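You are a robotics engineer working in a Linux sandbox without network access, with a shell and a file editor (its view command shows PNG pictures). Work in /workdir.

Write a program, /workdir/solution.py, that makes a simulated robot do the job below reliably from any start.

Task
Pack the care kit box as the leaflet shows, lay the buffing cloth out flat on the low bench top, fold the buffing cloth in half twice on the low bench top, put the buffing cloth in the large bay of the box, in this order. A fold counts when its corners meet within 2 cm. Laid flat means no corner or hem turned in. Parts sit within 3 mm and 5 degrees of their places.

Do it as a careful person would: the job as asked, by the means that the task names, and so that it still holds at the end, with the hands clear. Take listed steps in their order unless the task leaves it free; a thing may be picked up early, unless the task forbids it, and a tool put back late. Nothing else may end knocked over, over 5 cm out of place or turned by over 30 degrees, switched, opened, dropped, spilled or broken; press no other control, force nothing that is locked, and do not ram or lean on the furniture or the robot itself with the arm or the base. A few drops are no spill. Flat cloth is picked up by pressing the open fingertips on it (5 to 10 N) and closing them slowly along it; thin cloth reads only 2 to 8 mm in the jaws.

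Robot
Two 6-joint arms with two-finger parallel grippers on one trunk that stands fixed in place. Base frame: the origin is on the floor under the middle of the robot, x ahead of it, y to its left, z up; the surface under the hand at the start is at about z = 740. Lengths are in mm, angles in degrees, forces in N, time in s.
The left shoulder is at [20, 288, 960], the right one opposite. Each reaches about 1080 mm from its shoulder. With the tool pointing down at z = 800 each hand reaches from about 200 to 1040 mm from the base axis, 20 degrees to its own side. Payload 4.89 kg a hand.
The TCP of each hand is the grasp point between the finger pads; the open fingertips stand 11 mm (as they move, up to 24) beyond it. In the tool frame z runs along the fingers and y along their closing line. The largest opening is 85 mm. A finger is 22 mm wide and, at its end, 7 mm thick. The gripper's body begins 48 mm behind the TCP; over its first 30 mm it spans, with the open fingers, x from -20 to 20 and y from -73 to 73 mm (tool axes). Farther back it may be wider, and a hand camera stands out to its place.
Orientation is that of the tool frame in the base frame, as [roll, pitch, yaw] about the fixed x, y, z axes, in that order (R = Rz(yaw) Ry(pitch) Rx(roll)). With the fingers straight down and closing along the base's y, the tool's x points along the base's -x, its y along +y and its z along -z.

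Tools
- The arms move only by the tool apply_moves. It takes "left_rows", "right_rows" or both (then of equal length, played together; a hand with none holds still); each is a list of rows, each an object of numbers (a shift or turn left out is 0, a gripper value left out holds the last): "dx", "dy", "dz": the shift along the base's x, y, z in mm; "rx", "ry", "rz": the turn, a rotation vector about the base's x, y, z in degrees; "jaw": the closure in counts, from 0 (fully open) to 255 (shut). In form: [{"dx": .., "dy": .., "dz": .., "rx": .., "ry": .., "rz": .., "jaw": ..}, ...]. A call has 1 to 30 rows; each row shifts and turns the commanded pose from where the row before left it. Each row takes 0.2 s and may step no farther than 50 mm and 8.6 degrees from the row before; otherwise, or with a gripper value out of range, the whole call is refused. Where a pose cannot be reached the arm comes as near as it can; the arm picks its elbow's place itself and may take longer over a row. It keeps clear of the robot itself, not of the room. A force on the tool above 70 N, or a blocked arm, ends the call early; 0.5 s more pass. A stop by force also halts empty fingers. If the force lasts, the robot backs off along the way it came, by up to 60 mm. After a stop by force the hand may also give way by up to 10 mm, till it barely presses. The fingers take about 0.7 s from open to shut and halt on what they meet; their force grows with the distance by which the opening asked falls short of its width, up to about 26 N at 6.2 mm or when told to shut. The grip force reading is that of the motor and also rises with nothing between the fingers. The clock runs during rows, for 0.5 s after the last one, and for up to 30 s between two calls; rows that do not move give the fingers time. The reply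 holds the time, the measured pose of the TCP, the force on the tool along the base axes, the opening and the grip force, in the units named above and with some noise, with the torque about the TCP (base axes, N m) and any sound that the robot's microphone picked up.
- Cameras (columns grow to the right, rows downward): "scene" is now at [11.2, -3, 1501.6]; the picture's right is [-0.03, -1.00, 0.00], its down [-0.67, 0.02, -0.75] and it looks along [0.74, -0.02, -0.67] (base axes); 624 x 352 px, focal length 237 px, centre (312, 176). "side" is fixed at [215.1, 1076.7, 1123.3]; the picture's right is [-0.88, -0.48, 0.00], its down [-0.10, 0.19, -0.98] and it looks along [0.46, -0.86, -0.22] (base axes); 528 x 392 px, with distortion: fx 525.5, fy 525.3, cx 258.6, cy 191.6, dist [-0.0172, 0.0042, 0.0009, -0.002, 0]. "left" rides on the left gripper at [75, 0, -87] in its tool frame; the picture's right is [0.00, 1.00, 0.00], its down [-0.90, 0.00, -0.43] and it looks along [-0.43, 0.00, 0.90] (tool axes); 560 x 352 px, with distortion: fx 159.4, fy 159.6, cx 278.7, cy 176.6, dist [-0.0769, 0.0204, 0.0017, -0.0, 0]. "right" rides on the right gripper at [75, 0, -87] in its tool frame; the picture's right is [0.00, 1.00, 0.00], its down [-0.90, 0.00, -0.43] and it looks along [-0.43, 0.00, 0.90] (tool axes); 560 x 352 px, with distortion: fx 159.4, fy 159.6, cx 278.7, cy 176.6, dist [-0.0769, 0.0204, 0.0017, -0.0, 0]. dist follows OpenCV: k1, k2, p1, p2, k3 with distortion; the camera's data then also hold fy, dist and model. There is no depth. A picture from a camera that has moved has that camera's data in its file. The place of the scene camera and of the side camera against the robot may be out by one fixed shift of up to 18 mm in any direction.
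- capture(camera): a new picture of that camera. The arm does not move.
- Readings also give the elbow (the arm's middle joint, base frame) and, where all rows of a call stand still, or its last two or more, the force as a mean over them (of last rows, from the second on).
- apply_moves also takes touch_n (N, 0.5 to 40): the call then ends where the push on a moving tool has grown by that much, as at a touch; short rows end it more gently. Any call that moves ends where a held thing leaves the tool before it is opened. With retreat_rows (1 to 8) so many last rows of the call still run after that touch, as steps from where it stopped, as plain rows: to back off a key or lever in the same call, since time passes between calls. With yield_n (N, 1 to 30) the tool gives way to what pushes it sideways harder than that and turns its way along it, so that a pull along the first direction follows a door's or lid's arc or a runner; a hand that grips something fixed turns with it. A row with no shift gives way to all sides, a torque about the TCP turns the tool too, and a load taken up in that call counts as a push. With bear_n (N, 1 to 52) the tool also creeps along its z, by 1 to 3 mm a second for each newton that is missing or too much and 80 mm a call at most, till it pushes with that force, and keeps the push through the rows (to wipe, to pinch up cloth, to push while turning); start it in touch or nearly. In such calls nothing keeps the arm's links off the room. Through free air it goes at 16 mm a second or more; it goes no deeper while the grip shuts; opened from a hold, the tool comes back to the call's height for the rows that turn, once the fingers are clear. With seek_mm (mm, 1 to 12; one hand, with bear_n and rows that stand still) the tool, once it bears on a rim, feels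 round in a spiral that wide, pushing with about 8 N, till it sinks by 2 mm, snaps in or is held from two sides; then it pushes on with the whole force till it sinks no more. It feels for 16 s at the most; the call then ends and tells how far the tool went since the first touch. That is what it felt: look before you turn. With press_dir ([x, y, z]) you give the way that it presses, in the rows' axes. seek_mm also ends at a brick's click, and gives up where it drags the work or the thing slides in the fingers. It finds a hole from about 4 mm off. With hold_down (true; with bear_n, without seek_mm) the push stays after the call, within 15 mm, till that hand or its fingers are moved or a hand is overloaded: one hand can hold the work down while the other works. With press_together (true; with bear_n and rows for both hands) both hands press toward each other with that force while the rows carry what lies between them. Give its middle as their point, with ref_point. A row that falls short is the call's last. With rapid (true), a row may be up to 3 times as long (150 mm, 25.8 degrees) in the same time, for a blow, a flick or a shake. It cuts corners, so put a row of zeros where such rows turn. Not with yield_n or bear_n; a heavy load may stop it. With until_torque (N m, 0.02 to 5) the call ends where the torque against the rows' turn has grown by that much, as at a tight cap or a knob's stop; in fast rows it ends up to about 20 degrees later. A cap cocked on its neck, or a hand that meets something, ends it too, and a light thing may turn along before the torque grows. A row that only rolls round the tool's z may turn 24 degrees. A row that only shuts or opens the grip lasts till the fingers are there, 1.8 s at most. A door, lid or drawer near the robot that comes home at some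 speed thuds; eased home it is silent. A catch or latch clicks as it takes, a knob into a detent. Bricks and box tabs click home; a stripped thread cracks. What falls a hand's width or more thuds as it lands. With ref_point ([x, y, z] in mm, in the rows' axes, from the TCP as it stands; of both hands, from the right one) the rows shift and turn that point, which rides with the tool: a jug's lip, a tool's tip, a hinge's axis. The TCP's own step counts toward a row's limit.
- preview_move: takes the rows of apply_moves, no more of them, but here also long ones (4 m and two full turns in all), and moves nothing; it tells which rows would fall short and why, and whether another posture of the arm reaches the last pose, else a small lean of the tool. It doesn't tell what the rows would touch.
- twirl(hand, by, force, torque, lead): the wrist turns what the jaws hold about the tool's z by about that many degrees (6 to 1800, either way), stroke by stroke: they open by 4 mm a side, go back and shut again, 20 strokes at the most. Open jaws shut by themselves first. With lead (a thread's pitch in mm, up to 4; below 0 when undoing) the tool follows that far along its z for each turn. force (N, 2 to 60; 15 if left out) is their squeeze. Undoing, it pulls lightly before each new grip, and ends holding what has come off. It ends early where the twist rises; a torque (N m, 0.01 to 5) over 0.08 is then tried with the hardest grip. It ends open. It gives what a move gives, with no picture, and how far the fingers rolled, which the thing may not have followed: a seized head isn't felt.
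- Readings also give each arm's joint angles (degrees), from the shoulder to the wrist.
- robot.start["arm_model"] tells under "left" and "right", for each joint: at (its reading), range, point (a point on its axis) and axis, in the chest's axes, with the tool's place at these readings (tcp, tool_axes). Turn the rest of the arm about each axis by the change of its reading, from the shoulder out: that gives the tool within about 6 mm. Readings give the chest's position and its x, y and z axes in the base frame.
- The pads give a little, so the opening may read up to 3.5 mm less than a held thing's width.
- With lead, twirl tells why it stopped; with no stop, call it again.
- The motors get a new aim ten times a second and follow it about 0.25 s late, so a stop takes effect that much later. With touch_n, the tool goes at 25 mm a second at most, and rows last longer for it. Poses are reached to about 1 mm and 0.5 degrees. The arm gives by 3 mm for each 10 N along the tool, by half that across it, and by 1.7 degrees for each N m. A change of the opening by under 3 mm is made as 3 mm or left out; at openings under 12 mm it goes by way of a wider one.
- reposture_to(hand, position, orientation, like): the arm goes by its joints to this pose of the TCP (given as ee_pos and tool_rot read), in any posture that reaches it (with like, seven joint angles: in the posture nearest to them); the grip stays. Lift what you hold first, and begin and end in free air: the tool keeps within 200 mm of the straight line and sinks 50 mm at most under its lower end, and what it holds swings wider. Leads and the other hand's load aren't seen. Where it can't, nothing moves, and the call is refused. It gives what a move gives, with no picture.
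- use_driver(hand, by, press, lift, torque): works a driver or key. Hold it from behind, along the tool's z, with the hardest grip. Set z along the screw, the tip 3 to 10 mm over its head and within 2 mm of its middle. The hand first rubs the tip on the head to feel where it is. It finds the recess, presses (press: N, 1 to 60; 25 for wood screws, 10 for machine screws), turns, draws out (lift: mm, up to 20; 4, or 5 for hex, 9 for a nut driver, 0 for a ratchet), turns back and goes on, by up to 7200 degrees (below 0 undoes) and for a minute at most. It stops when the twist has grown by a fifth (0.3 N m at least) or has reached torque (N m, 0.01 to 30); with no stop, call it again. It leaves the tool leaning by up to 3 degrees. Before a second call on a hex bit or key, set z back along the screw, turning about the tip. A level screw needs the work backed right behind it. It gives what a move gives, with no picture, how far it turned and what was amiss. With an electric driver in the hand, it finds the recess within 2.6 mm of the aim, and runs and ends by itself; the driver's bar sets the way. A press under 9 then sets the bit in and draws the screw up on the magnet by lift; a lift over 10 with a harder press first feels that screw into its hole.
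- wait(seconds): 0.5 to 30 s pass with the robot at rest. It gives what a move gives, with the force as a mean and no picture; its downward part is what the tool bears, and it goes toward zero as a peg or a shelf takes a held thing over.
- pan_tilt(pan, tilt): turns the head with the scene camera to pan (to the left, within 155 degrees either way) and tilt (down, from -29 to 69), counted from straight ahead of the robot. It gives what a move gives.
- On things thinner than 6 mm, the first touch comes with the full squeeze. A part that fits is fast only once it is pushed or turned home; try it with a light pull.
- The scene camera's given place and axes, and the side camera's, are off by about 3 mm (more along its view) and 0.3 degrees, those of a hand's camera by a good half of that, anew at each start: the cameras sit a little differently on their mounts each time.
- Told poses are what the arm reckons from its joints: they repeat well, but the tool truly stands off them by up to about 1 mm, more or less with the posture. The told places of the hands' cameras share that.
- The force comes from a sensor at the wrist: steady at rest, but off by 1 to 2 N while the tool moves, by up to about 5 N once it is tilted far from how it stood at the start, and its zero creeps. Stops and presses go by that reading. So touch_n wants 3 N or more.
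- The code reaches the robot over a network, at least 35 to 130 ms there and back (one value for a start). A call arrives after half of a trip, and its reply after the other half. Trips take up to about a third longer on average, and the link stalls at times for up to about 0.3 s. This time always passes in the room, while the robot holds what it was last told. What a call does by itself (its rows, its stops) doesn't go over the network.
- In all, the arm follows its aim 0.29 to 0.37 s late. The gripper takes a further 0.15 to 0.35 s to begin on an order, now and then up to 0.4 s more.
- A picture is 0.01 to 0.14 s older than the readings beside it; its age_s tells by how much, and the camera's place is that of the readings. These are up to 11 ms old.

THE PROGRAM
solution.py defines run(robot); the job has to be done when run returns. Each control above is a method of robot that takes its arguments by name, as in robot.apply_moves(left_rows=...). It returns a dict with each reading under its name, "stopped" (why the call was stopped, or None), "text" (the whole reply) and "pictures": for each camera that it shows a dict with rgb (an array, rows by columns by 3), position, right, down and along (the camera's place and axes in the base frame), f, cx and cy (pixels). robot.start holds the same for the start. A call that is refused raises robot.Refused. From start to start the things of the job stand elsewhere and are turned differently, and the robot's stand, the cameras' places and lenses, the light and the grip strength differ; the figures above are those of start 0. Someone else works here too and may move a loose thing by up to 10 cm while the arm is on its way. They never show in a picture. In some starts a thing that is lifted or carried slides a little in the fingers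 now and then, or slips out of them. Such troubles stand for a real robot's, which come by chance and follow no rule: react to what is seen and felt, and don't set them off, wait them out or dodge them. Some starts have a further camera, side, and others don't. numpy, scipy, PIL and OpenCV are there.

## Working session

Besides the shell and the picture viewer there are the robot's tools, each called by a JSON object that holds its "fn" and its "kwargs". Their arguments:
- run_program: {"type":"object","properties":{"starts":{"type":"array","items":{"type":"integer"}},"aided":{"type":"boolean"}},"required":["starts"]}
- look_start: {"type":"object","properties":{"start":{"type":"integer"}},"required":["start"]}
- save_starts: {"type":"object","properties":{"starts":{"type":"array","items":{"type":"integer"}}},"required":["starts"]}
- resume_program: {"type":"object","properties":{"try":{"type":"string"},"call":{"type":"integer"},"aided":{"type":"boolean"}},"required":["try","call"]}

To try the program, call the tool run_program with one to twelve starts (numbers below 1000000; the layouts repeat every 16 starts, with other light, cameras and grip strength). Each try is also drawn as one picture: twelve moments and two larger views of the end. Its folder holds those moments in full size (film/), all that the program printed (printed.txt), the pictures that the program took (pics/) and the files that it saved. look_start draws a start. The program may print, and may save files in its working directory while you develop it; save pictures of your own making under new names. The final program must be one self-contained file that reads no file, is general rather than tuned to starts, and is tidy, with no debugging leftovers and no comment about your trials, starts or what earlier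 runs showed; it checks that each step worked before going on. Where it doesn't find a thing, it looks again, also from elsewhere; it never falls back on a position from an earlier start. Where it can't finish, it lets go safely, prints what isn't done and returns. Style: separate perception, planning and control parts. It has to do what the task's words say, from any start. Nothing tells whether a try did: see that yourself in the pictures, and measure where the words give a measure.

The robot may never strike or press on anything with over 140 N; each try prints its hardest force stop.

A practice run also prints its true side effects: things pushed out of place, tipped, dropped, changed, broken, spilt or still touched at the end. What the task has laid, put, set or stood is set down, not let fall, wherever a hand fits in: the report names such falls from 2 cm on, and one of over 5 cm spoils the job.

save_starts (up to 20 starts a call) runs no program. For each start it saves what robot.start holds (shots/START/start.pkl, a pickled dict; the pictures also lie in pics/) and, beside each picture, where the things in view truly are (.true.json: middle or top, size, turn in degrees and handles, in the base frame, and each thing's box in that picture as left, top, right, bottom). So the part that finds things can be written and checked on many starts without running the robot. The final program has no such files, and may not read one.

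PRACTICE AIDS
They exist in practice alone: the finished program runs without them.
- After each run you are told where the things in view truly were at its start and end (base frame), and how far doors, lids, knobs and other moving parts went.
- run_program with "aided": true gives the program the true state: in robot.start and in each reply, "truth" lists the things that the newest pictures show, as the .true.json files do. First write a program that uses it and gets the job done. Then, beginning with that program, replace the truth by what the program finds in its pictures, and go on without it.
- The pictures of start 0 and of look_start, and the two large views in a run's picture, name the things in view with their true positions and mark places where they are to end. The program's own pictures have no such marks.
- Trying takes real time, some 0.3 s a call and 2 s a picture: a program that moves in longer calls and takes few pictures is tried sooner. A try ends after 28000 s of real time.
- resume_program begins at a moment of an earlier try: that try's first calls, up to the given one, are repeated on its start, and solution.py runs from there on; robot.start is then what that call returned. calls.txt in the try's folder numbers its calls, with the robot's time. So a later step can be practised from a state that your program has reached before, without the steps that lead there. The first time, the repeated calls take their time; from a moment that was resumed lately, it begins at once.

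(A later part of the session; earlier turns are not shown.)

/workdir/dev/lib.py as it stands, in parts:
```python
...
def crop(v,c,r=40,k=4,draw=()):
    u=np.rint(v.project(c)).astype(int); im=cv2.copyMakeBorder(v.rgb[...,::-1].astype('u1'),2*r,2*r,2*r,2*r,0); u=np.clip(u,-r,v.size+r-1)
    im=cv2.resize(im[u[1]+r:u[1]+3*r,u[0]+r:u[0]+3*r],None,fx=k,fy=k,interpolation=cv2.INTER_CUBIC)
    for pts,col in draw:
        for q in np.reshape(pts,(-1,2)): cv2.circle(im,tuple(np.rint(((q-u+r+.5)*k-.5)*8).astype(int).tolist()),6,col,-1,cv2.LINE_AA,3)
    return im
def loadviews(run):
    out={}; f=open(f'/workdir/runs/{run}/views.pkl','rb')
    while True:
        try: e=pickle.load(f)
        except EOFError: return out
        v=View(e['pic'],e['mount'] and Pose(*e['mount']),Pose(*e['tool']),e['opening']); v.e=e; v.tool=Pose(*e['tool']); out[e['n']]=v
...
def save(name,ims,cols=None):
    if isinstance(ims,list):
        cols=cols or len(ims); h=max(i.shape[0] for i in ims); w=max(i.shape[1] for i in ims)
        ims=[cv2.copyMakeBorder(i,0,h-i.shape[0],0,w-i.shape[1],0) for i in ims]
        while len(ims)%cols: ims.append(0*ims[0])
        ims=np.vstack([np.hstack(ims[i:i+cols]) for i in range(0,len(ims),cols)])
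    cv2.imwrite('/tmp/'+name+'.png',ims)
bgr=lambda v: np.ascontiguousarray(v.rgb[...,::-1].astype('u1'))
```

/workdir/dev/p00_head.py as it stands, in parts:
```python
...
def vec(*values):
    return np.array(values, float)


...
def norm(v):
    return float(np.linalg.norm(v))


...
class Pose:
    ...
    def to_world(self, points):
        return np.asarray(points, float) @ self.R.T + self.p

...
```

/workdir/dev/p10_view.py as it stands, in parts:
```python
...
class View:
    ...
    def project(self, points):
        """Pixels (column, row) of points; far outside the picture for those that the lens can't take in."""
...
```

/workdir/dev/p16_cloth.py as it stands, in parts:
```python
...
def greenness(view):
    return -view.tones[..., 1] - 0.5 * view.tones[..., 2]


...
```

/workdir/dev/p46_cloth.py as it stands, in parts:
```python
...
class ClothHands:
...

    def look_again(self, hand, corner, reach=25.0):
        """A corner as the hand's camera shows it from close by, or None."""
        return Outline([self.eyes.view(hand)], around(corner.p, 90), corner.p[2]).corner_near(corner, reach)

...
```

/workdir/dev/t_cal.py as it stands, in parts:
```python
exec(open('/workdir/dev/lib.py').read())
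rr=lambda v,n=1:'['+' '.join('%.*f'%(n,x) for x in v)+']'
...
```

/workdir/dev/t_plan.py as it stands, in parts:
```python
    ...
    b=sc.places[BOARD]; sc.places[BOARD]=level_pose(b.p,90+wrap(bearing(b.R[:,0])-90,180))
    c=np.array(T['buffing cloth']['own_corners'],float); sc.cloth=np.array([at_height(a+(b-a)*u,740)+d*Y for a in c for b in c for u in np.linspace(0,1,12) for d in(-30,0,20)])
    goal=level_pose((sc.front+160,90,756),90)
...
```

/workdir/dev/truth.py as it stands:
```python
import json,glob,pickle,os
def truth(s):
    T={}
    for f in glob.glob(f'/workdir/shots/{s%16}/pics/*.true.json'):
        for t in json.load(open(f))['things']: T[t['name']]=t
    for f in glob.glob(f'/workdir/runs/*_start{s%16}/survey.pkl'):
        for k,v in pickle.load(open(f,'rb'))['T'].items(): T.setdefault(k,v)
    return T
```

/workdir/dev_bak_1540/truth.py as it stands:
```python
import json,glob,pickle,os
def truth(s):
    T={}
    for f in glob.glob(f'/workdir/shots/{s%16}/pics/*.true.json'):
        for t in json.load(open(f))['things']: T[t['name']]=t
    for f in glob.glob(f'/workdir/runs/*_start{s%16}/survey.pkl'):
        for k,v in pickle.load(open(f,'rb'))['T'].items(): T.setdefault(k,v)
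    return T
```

```bash
cd /workdir; for r in 042_start6 042_start10 039_start1 039_start10 039_start15 039_start2 035_start0 035_start7 036_start1 036_start6 036_start11 036_start15 037_start0 034_start0; do echo "== $r"; grep -E '^(look_again|misfold|measure|grip_hem|fold_over|stow|end_at_edge|>>)' runs/$r/log.txt | grep -B5 -A2 -E '^(look_again|stow)' | grep -v '^--' | sed -E 's/ \([0-9.]+s\)$//; s/ f0.0//g; s/^end_at_edge exp [^]]*\] -?135/edge/; s/^look_again/LA/' | awk '/^edge/{if(e++%2==0){sub(/ TRUE.*/,"");printf "%s ",$0; next}} /^LA left/{sub(/ TRUE.*/,"");printf "%s ",$0; next} {print}' | cut -c1-230; done 2>&1 | head -150
```

```text
== 042_start6
edge seen [587 -196] -135 grip_hem y69 o1.5/32 y-179 o1.5/33
edge seen [587 91] 135 TRUE [881 92 741] [884 -194 741] [589 -202 733] [595 91 727] top 750 open 0.98
edge seen [588 -201] -135 grip_hem y74 o1.5/33 y-184 o1.5/33
LA left exp [877 91] 45 seen [882 88] 36 f0.5 LA right exp [878 -201] -45 seen [883 -193] -44 f0.2 TRUE [882 92 741] [887 -193 741] [831 -194 792] [831 90 781] top 792 open 0.53
fold_over t=858
misfold 1 8.7 GAPS [12 21 288 288 288 289] TRUE [887 94 741] [889 -194 741] [877 -195 742] [866 93 744] top 755 open 0.50
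measure [809.1 -51.2 744.5] yaw 0.75 tilt 0.0 size [146.0 289.2]
edge seen [587 5] 135 TRUE [885 -126 741] [596 -140 733] [594 -127 735] [881 -106 744] top 755 open 0.51
edge seen [592 -138] -135 grip_hem y-12 o2.4/33 y-121 o2.4/33
LA left exp [877 5] 45 seen [882 22] 43 f0.5 LA right exp [882 -138] -45 seen [877 -126] -56 f1.0 TRUE [883 -125 741] [829 -137 787] [829 -124 788] [882 -103 744] top 792 open 0.26
fold_over t=910
misfold 2 21.4 GAPS [6 8 13 13 21 25] TRUE [880 -126 741] [880 -121 744] [882 -113 744] [885 -101 741] top 763 open 0.27
edge seen [587 -200] -135 TRUE [879 -199 744] [886 80 747] [592 89 746] [589 -198 745] top 749 open 0.96
grip_hem y71 o1.5/32 y-183 o1.5/32
edge seen [588 89] 135 edge seen [589 -197] -135 TRUE [590 -198 732] [593 89 732] [886 86 743] [883 -205 741] top 747 open 0.98
grip_hem y72 o1.5/33 y-180 o2.1/33
LA left exp [878 89] 45 seen [884 85] 41 f0.2 LA right exp [879 -197] -45 seen [881 -203] -46 f0.2 TRUE [831 -198 788] [831 89 789] [886 86 744] [883 -205 741] top 789 open 0.50
fold_over t=1196
misfold 1 6.8 GAPS [11 12 286 287 288 289] TRUE [874 -204 745] [879 82 749] [889 84 744] [885 -205 741] top 757 open 0.50
measure [809.6 -59.4 744.5] yaw -1.00 tilt 0.0 size [142.1 288.3]
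edge seen [586 6] 135 edge seen [590 -137] -135 TRUE [592 -126 740] [880 -112 750] [883 -122 744] [593 -138 734] top 755 open 0.50
grip_hem y-11 o2.1/33 y-120 o2.4/33
LA left exp [876 6] 45 seen [875 24] 49 f0.3 LA right exp [880 -137] -45 seen [882 -119] -42 f0.4 TRUE [828 -124 787] [880 -112 750] [882 -122 744] [828 -137 788] top 793 open 0.27
fold_over t=1247
misfold 2 3.9 GAPS [5 10 11 11 16 16] TRUE [882 -107 747] [882 -112 745] [882 -122 743] [879 -113 756] top 756 open 0.26
measure [809.6 -44.7 744.5] yaw -0.06 tilt 0.0 size [142.0 146.2]
edge seen [584 72] 135 edge seen [584 -72] -135 TRUE [719 -62 747] [719 -68 745] [720 -77 743] [716 -68 757] top 757 open 0.24
grip_hem y-0 o4.5/33
stow t=1310
misfold 2 16.9 GAPS [7 10 15 18 21 24] TRUE [742 260 750] [733 248 753] [727 246 750] [741 263 759] top 772 open 0.26
== 042_start10
edge seen [586 -194] -135 grip_hem y75 o1.5/43 y-177 o1.5/43
edge seen [588 91] 135 TRUE [589 -200 736] [594 90 732] [883 97 741] [884 -195 741] top 746 open 0.97
edge seen [588 -198] -135 grip_hem y74 o1.5/43 y-181 o1.5/43
LA left exp [878 91] 45 seen [883 97] 46 f0.4 LA right exp [878 -198] -45 seen [880 -194] -46 f0.6 TRUE [830 -200 788] [831 91 787] [884 97 741] [884 -195 741] top 789 open 0.51
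fold_over t=674
misfold 1 10.6 GAPS [7 13 288 289 292 293] TRUE [876 -196 742] [876 93 745] [888 97 741] [883 -195 741] top 755 open 0.49
measure [810.5 -49.4 744.5] yaw -0.50 tilt 0.0 size [143.1 291.2]
edge seen [588 9] 135 TRUE [593 -128 735] [881 -111 745] [886 -123 741] [596 -135 734] top 755 open 0.50
edge seen [592 -133] -135 grip_hem y-8 o1.9/43 y-116 o1.9/43
LA left exp [878 9] 45 seen [884 16] 36 f0.8 LA right exp [882 -133] -45 seen [884 -124] -41 f0.3 TRUE [829 -128 786] [883 -110 745] [886 -123 741] [829 -135 785] top 791 open 0.28
fold_over t=725
misfold 2 5.3 GAPS [5 9 9 12 17 18] TRUE [887 -113 745] [893 -103 745] [891 -120 741] [884 -117 746] top 763 open 0.26
measure [812.4 -49.8 744.5] yaw 4.64 tilt 0.0 size [145.4 146.2]
edge seen [584 74] 135 TRUE [718 -69 744] [726 -60 745] [722 -78 741] [714 -73 746] top 764 open 0.25
edge seen [585 -74] -135 grip_hem y-0 o9.9/43
stow t=788
misfold 2 38.0 GAPS [3 23 26 27 47 50] TRUE [724 259 750] [737 240 751] [734 213 747] [724 262 751] top 767 open 0.28
misfold 2 46.2 GAPS [3 23 26 27 47 50] TRUE [724 259 750] [737 240 751] [734 213 747] [724 262 751] top 767 open 0.28
== 039_start1
== 039_start10
edge f0.6 seen [587 -195] -135 f0.6 grip_hem o1.5/43 o1.5/43
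edge f0.3 seen [589 89] 135 f0.3 TRUE [887 95 741] [592 88 741] [591 -194 732] [880 -192 742] top 748 open 0.98
edge f0.6 seen [589 -196] -135 f0.6 grip_hem o1.5/43 o8.0/43
LA left exp [879 89] 45 seen [882 94] 44 f0.4 LA right exp [879 -196] -45 seen [879 -189] -42 f0.8 TRUE [886 95 741] [831 88 787] [830 -199 792] [880 -191 743] top 793 open 0.50
fold_over 
measure [811.3 -46.7 744.5] yaw -1.94 tilt 0.0 size [142.2 291.0] GAPS [6 14 282 285 285 289] TRUE [895 94 741] [881 91 742] [876 -194 744] [880 -191 741] top 755 open 0.50
edge seen [588 13] 135 TRUE [886 -123 741] [880 -110 742] [592 -126 739] [595 -130 737] top 755 open 0.51
edge seen [592 -130] -135 grip_hem o1.9/43 o1.9/43
LA left exp [878 13] 45 seen [883 21] 40 f1.4 LA right exp [882 -130] -45 seen [884 -123] -44 f0.2 TRUE [886 -123 741] [882 -109 742] [829 -126 787] [828 -131 784] top 790 open 0.27
fold_over 
measure [814.5 -49.9 744.5] yaw 5.23 tilt 0.0 size [143.9 146.2] GAPS [4 8 9 13 16 18] TRUE [894 -118 741] [895 -100 741] [891 -112 745] [887 -113 745] top 763 open 0.26
grip_hem o10.3/43
stow t=369 GAPS [11 44 134 135 175 177] TRUE [723 251 747] [832 178 779] [868 165 800] [730 260 748] top 800 open 0.30
== 039_start15
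== 039_start2
== 035_start0
LA left exp [589 89] 135 seen [591 90] 135 LA right exp [589 -199] -135 seen [590 -199] -137 f0.3 TRUE [873 67 741] [877 -205 747] [587 -199 735] [593 92 729] top 749 open 0.92
grip_hem o1.9/26 o1.6/26
LA left exp [589 87] 135 seen [590 88] 140 f0.6 LA right exp [589 -197] -135 seen [591 -194] -133 f0.6 TRUE [590 88 733] [590 -196 731] [883 -192 741] [881 95 743] top 748 open 0.96
grip_hem o1.6/26 o1.6/26
LA left exp [880 88] 45 seen [881 94] 42 f0.3 LA right exp [881 -194] -45 seen [884 -188] -36 f0.4 TRUE [832 88 789] [835 -196 791] [884 -192 741] [881 95 743] top 792 open 0.50
fold_over 
measure [808.3 -48.0 744.5] yaw 1.34 tilt 0.0 size [142.7 287.4] GAPS [4 7 281 283 285 287] TRUE [879 93 742] [887 -188 747] [885 -192 741] [883 95 742] top 752 open 0.49
LA right exp [589 -166] -135 seen [592 -171] -135 f0.3 TRUE [880 -158 742] [595 -172 741] [592 -170 734] [883 -162 742] top 752 open 0.49
grip_hem o2.6/25
LA right exp [882 -171] -45 seen [879 -159] -45 f0.5 TRUE [880 -157 742] [839 -170 787] [828 -165 790] [883 -162 742] top 792 open 0.26
fold_over 
measure [809.5 -90.9 744.5] yaw 3.80 tilt 0.0 size [143.6 144.4] GAPS [5 6 7 21 24 26] TRUE [885 -154 742] [887 -155 747] [873 -152 763] [886 -160 742] top 775 open 0.26
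grip_hem o3.5/26
stow t=514 GAPS [7 8 10 11 14 14] TRUE [744 227 748] [742 222 752] [737 233 759] [737 230 748] top 770 open 0.27
== 035_start7
LA left exp [588 91] 135 seen [587 86] 134 f0.4 LA right exp [588 -201] -135 seen [588 -199] -139 f0.5 TRUE [876 -210 749] [880 71 741] [589 87 731] [593 -201 727] top 752 open 0.93
grip_hem o1.5/37 o1.9/37
LA left exp [588 92] 135 seen [587 92] 138 f0.6 LA right exp [588 -202] -135 seen [588 -198] -133 f0.4 TRUE [590 -201 730] [591 91 731] [884 95 743] [883 -196 741] top 746 open 0.95
grip_hem o1.5/37 o1.5/37
LA left exp [877 92] 45 seen [868 105] 47 f0.3 LA right exp [878 -198] -45 seen [877 -186] -43 f0.3 TRUE [831 -200 789] [829 74 800] [870 106 743] [880 -186 741] top 800 open 0.51
fold_over 
measure [804.4 -38.0 744.5] yaw 0.16 tilt 0.0 size [143.6 291.0] GAPS [8 9 287 292 293 298] TRUE [878 -188 748] [881 104 747] [877 110 744] [880 -183 741] top 753 open 0.52
LA right exp [588 -167] -135 seen [588 -171] -136 f0.2 TRUE [588 -171 741] [881 -162 746] [888 -159 743] [594 -173 738] top 753 open 0.50
grip_hem o1.9/37
LA right exp [878 -171] -45 seen [885 -158] -40 f0.3 TRUE [837 -169 790] [881 -162 746] [887 -160 744] [831 -173 785] top 790 open 0.27
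fold_over 
measure [811.3 -91.0 744.5] yaw 5.28 tilt 0.0 size [144.5 146.9] GAPS [3 4 5 8 10 12] TRUE [889 -154 743] [892 -156 742] [894 -154 742] [885 -157 749] top 755 open 0.26
grip_hem o3.3/37
stow t=492 GAPS [2 4 6 8 8 9] TRUE [723 232 749] [721 232 748] [719 236 748] [722 237 755] top 761 open 0.26
== 036_start1
LA left exp [590 81] 135 seen [604 86] 125 f1.7 
== 036_start6
LA left exp [588 91] 135 seen [590 89] 136 f0.4 LA right exp [588 -201] -135 seen [587 -197] -136 f0.3 TRUE [881 -202 748] [589 -196 739] [589 91 730] [740 18 741] top 757 open 0.84
grip_hem o9.3/33 o1.5/32
LA left exp [588 92] 135 seen [588 90] 135 f0.1 LA right exp [588 -202] -135 seen [588 -199] -135 f0.3 TRUE [591 -200 730] [883 -193 741] [882 96 741] [589 91 732] top 751 open 0.97
grip_hem o1.5/33 o1.5/32
LA left exp [878 90] 45 seen [883 93] 43 f0.3 LA right exp [878 -199] -45 seen [884 -192] -43 f0.7 TRUE [830 -200 789] [883 -193 741] [882 95 741] [829 91 789] top 790 open 0.52
fold_over 
measure [812.8 -48.7 744.5] yaw -0.18 tilt 0.0 size [141.8 289.4] GAPS [5 9 286 287 287 288] TRUE [885 -193 745] [887 -192 741] [888 95 741] [883 94 749] top 754 open 0.50
LA right exp [588 -241] -135 seen [590 -243] -139 f0.6 TRUE [590 -242 740] [598 -245 730] [884 -234 741] [881 -229 746] top 754 open 0.50
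grip_hem o2.4/33
LA right exp [780 -243] -45 seen [808 -244] -47 f0.3 TRUE [707 -235 848] [660 -225 830] [812 -245 741] [808 -240 745] top 853 open 0.30
fold_over 
measure [735.6 -175.0 744.5] yaw 0.80 tilt 0.0 size [143.9 145.1] GAPS [3 7 7 19 21 24] TRUE [812 -239 744] [799 -239 760] [812 -245 741] [809 -240 744] top 767 open 0.25
grip_hem o2.7/33
stow t=521 GAPS [4 14 16 21 22 25] TRUE [734 238 749] [738 250 767] [723 249 747] [735 242 748] top 774 open 0.26
== 036_start11
LA left exp [590 91] 135 seen [591 91] 134 f0.3 LA right exp [590 -201] -135 seen [585 -195] -150 f1.4 TRUE [593 91 728] [591 -193 730] [879 -208 749] [733 -1 742] top 757 open 0.81
grip_hem o1.6/23 o2.0/22
LA left exp [590 91] 135 seen [589 91] 133 f0.7 LA right exp [590 -201] -135 seen [591 -198] -134 f0.4 TRUE [880 102 744] [882 -183 745] [592 -199 729] [587 90 734] top 755 open 0.97
grip_hem o1.6/23 o1.6/23
LA left exp [879 91] 45 seen [879 101] 45 LA right exp [881 -198] -45 seen [889 -184] -29 f1.4 TRUE [880 102 744] [882 -183 745] [831 -198 790] [832 91 791] top 793 open 0.50
fold_over 
measure [810.6 -43.3 744.5] yaw 0.41 tilt 0.0 size [141.6 288.2] GAPS [8 16 281 284 286 289] TRUE [884 103 743] [886 -181 741] [883 -186 756] [877 100 743] top 758 open 0.49
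LA right exp [590 -241] -135 seen [596 -247] -132 f0.4 TRUE [887 -233 743] [602 -246 733] [592 -245 753] [883 -226 743] top 756 open 0.50
grip_hem o2.3/23
LA right exp [786 -247] -45 seen [814 -239] -42 f0.3 TRUE [815 -240 743] [684 -245 851] [709 -238 847] [811 -232 743] top 856 open 0.30
fold_over 
measure [745.5 -168.3 744.5] yaw 2.96 tilt 0.0 size [146.0 144.1] GAPS [9 10 14 19 20 21] TRUE [815 -240 742] [817 -232 760] [824 -236 741] [811 -232 742] top 765 open 0.25
grip_hem o3.6/22
stow t=441 GAPS [11 11 16 18 21 22] TRUE [747 252 747] [730 249 761] [731 238 747] [738 246 747] top 776 open 0.24
== 036_start15
LA left exp [639 92] 135 seen [648 86] 131 f0.4 LA right exp [639 -202] -135 seen [637 -199] -140 f0.3 TRUE [920 74 747] [921 -201 743] [639 -201 728] [657 85 715] top 754 open 0.88
grip_hem o1.6/44 o1.6/44
LA left exp [639 87] 135 seen [639 90] 136 f0.2 LA right exp [639 -197] -135 seen [639 -197] -135 f0.1 TRUE [641 92 737] [638 -198 736] [931 -197 751] [913 90 755] top 756 open 0.93
grip_hem o1.6/44 o1.6/45
LA left exp [929 90] 45 seen [915 89] 47 f0.3 LA right exp [929 -197] -45 seen [935 -191] -30 f0.7 TRUE [881 93 787] [880 -199 790] [931 -197 751] [913 90 755] top 790 open 0.47
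fold_over 
measure [857.4 -54.1 744.5] yaw 2.91 tilt 0.0 size [138.2 289.7] GAPS [5 13 282 286 290 294] TRUE [913 95 755] [936 -190 753] [938 -198 743] [915 91 754] top 762 open 0.47
LA right exp [639 -239] -135 seen [638 -240] -139 f0.4 TRUE [933 -222 758] [643 -242 745] [637 -243 736] [928 -222 755] top 758 open 0.50
grip_hem o2.5/45
LA right exp [828 -240] -45 seen None TRUE [863 -224 757] [762 -230 844] [763 -230 849] [858 -225 755] top 859 open 0.27
fold_over 
measure [777.4 -172.1 744.5] yaw 1.92 tilt 0.0 size [158.5 146.6] GAPS [2 9 39 40 45 45] TRUE [860 -224 762] [822 -246 754] [823 -248 755] [854 -223 756] top 762 open 0.27
grip_hem o2.8/45
stow t=525 GAPS [4 14 37 40 41 42] TRUE [798 222 756] [780 258 749] [776 258 751] [806 231 749] top 765 open 0.26
== 037_start0
== 034_start0
LA left exp [590 84] 135 seen [596 100] 130 f0.3 LA right exp [590 -194] -135 seen [592 -196] -135 TRUE [597 98 737] [875 78 741] [889 -194 741] [595 -195 736] top 751 open 0.98
grip_hem o1.6/26 o1.6/25
LA left exp [590 92] 135 seen [591 93] 138 f1.0 LA right exp [590 -202] -135 seen [593 -201] -132 f0.3 TRUE [883 103 748] [594 89 743] [594 -199 737] [891 -190 745] top 748 open 0.98
grip_hem o1.9/26 o1.6/26
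```

```bash
cd /workdir; cat > dev/pshow.py <<'E'
# pshow.py out cols run:n[,n..] ... : enlarged, contrast-stretched crops around the cloth with the true corners
exec(open('/workdir/dev/lib.py').read())
ims=[]; K=float(os.environ.get('K',3)); R=int(os.environ.get('R',75))
for a in sys.argv[3:]:
    r,ns=a.split(':'); V=loadviews(r)
    for n in map(int,ns.split(',')):
        v=V[n]; t=v.e['truth']['buffing cloth']; c=np.array(t['own_corners'],float)
        v.rgb=(255*(v.rgb/np.percentile(v.rgb[greenness(v)>0.25][:,1],99.5)/1.1).clip(0,1)).astype('f4')
        mid=vec(*t['centre']) if not os.environ.get('C') else c.mean(axis=0)
        im=crop(v,mid,R,int(K),[(v.project(c),(0,0,255))]); cv2.putText(im,'%s %d'%(r[4:],n),(2,14),0,.5,(0,0,255),1); ims.append(im)
save(sys.argv[1],ims,int(sys.argv[2]))
E
for r in 042_start6 042_start10; do grep -B6 '^misfold' runs/$r/log.txt | grep -E 'view|misfold' | cut -c1-50 | tr '\n' ';'; echo; done
```

```text
   view 429 right [807 -105 1001];   view 431 right [809 1 1002];misfold 1 8.7 GAPS [12 21 288 288 288 289] TRUE [8;   view 452 right [804 -103 1001];   view 454 right [805 2 1001];misfold 2 21.4 GAPS [6 8 13 13 21 25] TRUE [880 -1;   view 571 right [807 -111 1001];   view 573 right [806 -5 1002];misfold 1 6.8 GAPS [11 12 286 287 288 289] TRUE [8;   view 594 right [803 -99 1002];   view 596 right [803 6 1001];misfold 2 3.9 GAPS [5 10 11 11 16 16] TRUE [882 -1;   view 617 left [801 252 1003];   view 619 left [802 357 1003];misfold 2 16.9 GAPS [7 10 15 18 21 24] TRUE [742 2;
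   view 349 right [809 -100 1001];   view 351 right [809 2 1002];misfold 1 10.6 GAPS [7 13 288 289 292 293] TRUE [8;   view 372 right [812 -104 1001];   view 374 right [810 -3 1001];misfold 2 5.3 GAPS [5 9 9 12 17 18] TRUE [887 -113;   view 394 left [801 253 1005];   view 396 left [802 358 1005];misfold 2 38.0 GAPS [3 23 26 27 47 50] TRUE [724 2;   view 407 left [799 245 1005];   view 409 left [800 349 1005];misfold 2 46.2 GAPS [3 23 26 27 47 50] TRUE [724 2;
```

```bash
cd /workdir; K=3 R=75 python3 dev/pshow.py o 4 042_start6:429,452,594,617 042_start10:349,372,382,394
```

```text
(no output)
```

View /tmp/o.png

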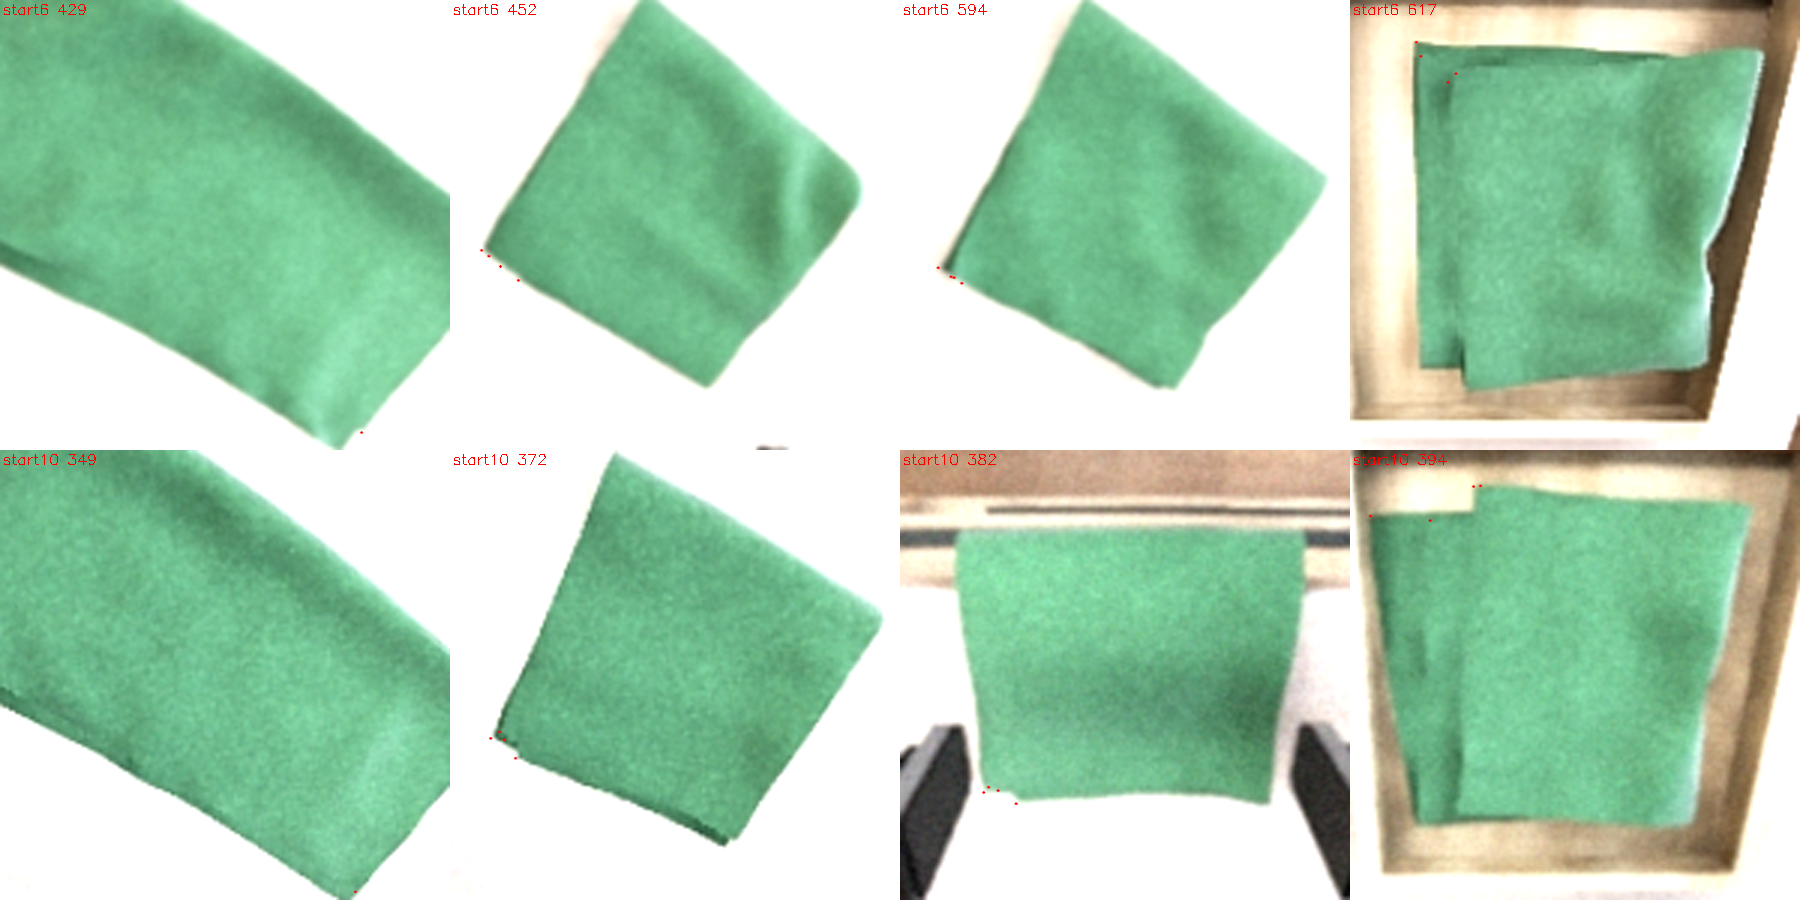

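```bash
cd /workdir; cat > /tmp/t.py <<'E'
exec(open('/workdir/dev/lib.py').read())
ims=[]
for r,ns in (('042_start6',range(603,612)),('042_start10',range(380,390))):
    V=loadviews(r)
    for n in ns:
        if n in V:
            v=V[n]; t=v.e['truth']['buffing cloth']; tip=v.tool.to_world(24*Z); print(r,n,'tip',tip.round(),[list((np.array(c)-tip).round()) for c in t['own_corners']],[round(norm(c-tip)) for c in t['own_corners']]); ims.append(bgr(v))
print({k:v for k,v in t.items()})
save('o',ims,2)
E
python3 /tmp/t.py 2>&1 | sed 's/np.float64//g'; ls runs/042_start10/film runs/042_start10/pics | head -30
```

```text
042_start6 604 tip [623.  -0. 825.] [[(96.0), (-62.0), (-78.0)], [(96.0), (-68.0), (-80.0)], [(97.0), (-77.0), (-82.0)], [(93.0), (-68.0), (-68.0)]] [138, 142, 149, 134]
042_start6 610 tip [801. 215. 960.] [[(-63.0), (-9.0), (-99.0)], [(-68.0), (-6.0), (-103.0)], [(-75.0), (2.0), (-106.0)], [(-68.0), (-17.0), (-94.0)]] [117, 123, 129, 117]
042_start10 382 tip [623.  -0. 825.] [[(95.0), (-69.0), (-81.0)], [(103.0), (-60.0), (-80.0)], [(99.0), (-78.0), (-84.0)], [(91.0), (-73.0), (-79.0)]] [143, 143, 151, 141]
042_start10 387 tip [803. 215. 961.] [[(-71.0), (-16.0), (-98.0)], [(-56.0), (-11.0), (-121.0)], [(-65.0), (-5.0), (-152.0)], [(-72.0), (-19.0), (-93.0)]] [122, 134, 165, 119]
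{'name': 'buffing cloth', 'centre': [803.0, 212.0, 910.0], 'corners': [[759.0, 256.0, 949.0], [731.0, 196.0, 868.0], [872.0, 183.0, 868.0], [868.0, 240.0, 920.0]], 'top_z': 982.0, 'own_corners': [[732.0, 199.0, 863.0], [747.0, 204.0, 840.0], [738.0, 210.0, 809.0], [731.0, 196.0, 868.0]], 'lies_open': 0.1}
runs/042_start10/film:
00_0s.png
01_50s.png
02_128s.png
03_190s.png
04_308s.png
05_482s.png
06_743s.png
07_976s.png
08_1204s.png
09_1408s.png
10_1735s.png
11_2067s.png

runs/042_start10/pics:
000_left.json
000_left.png
000_right.json
000_right.png
000_scene.json
000_scene.png
000_side.json
000_side.png
003_left.json
003_left.png
006_left.json
006_left.png
009_left.json
009_left.png
011_left.json
```

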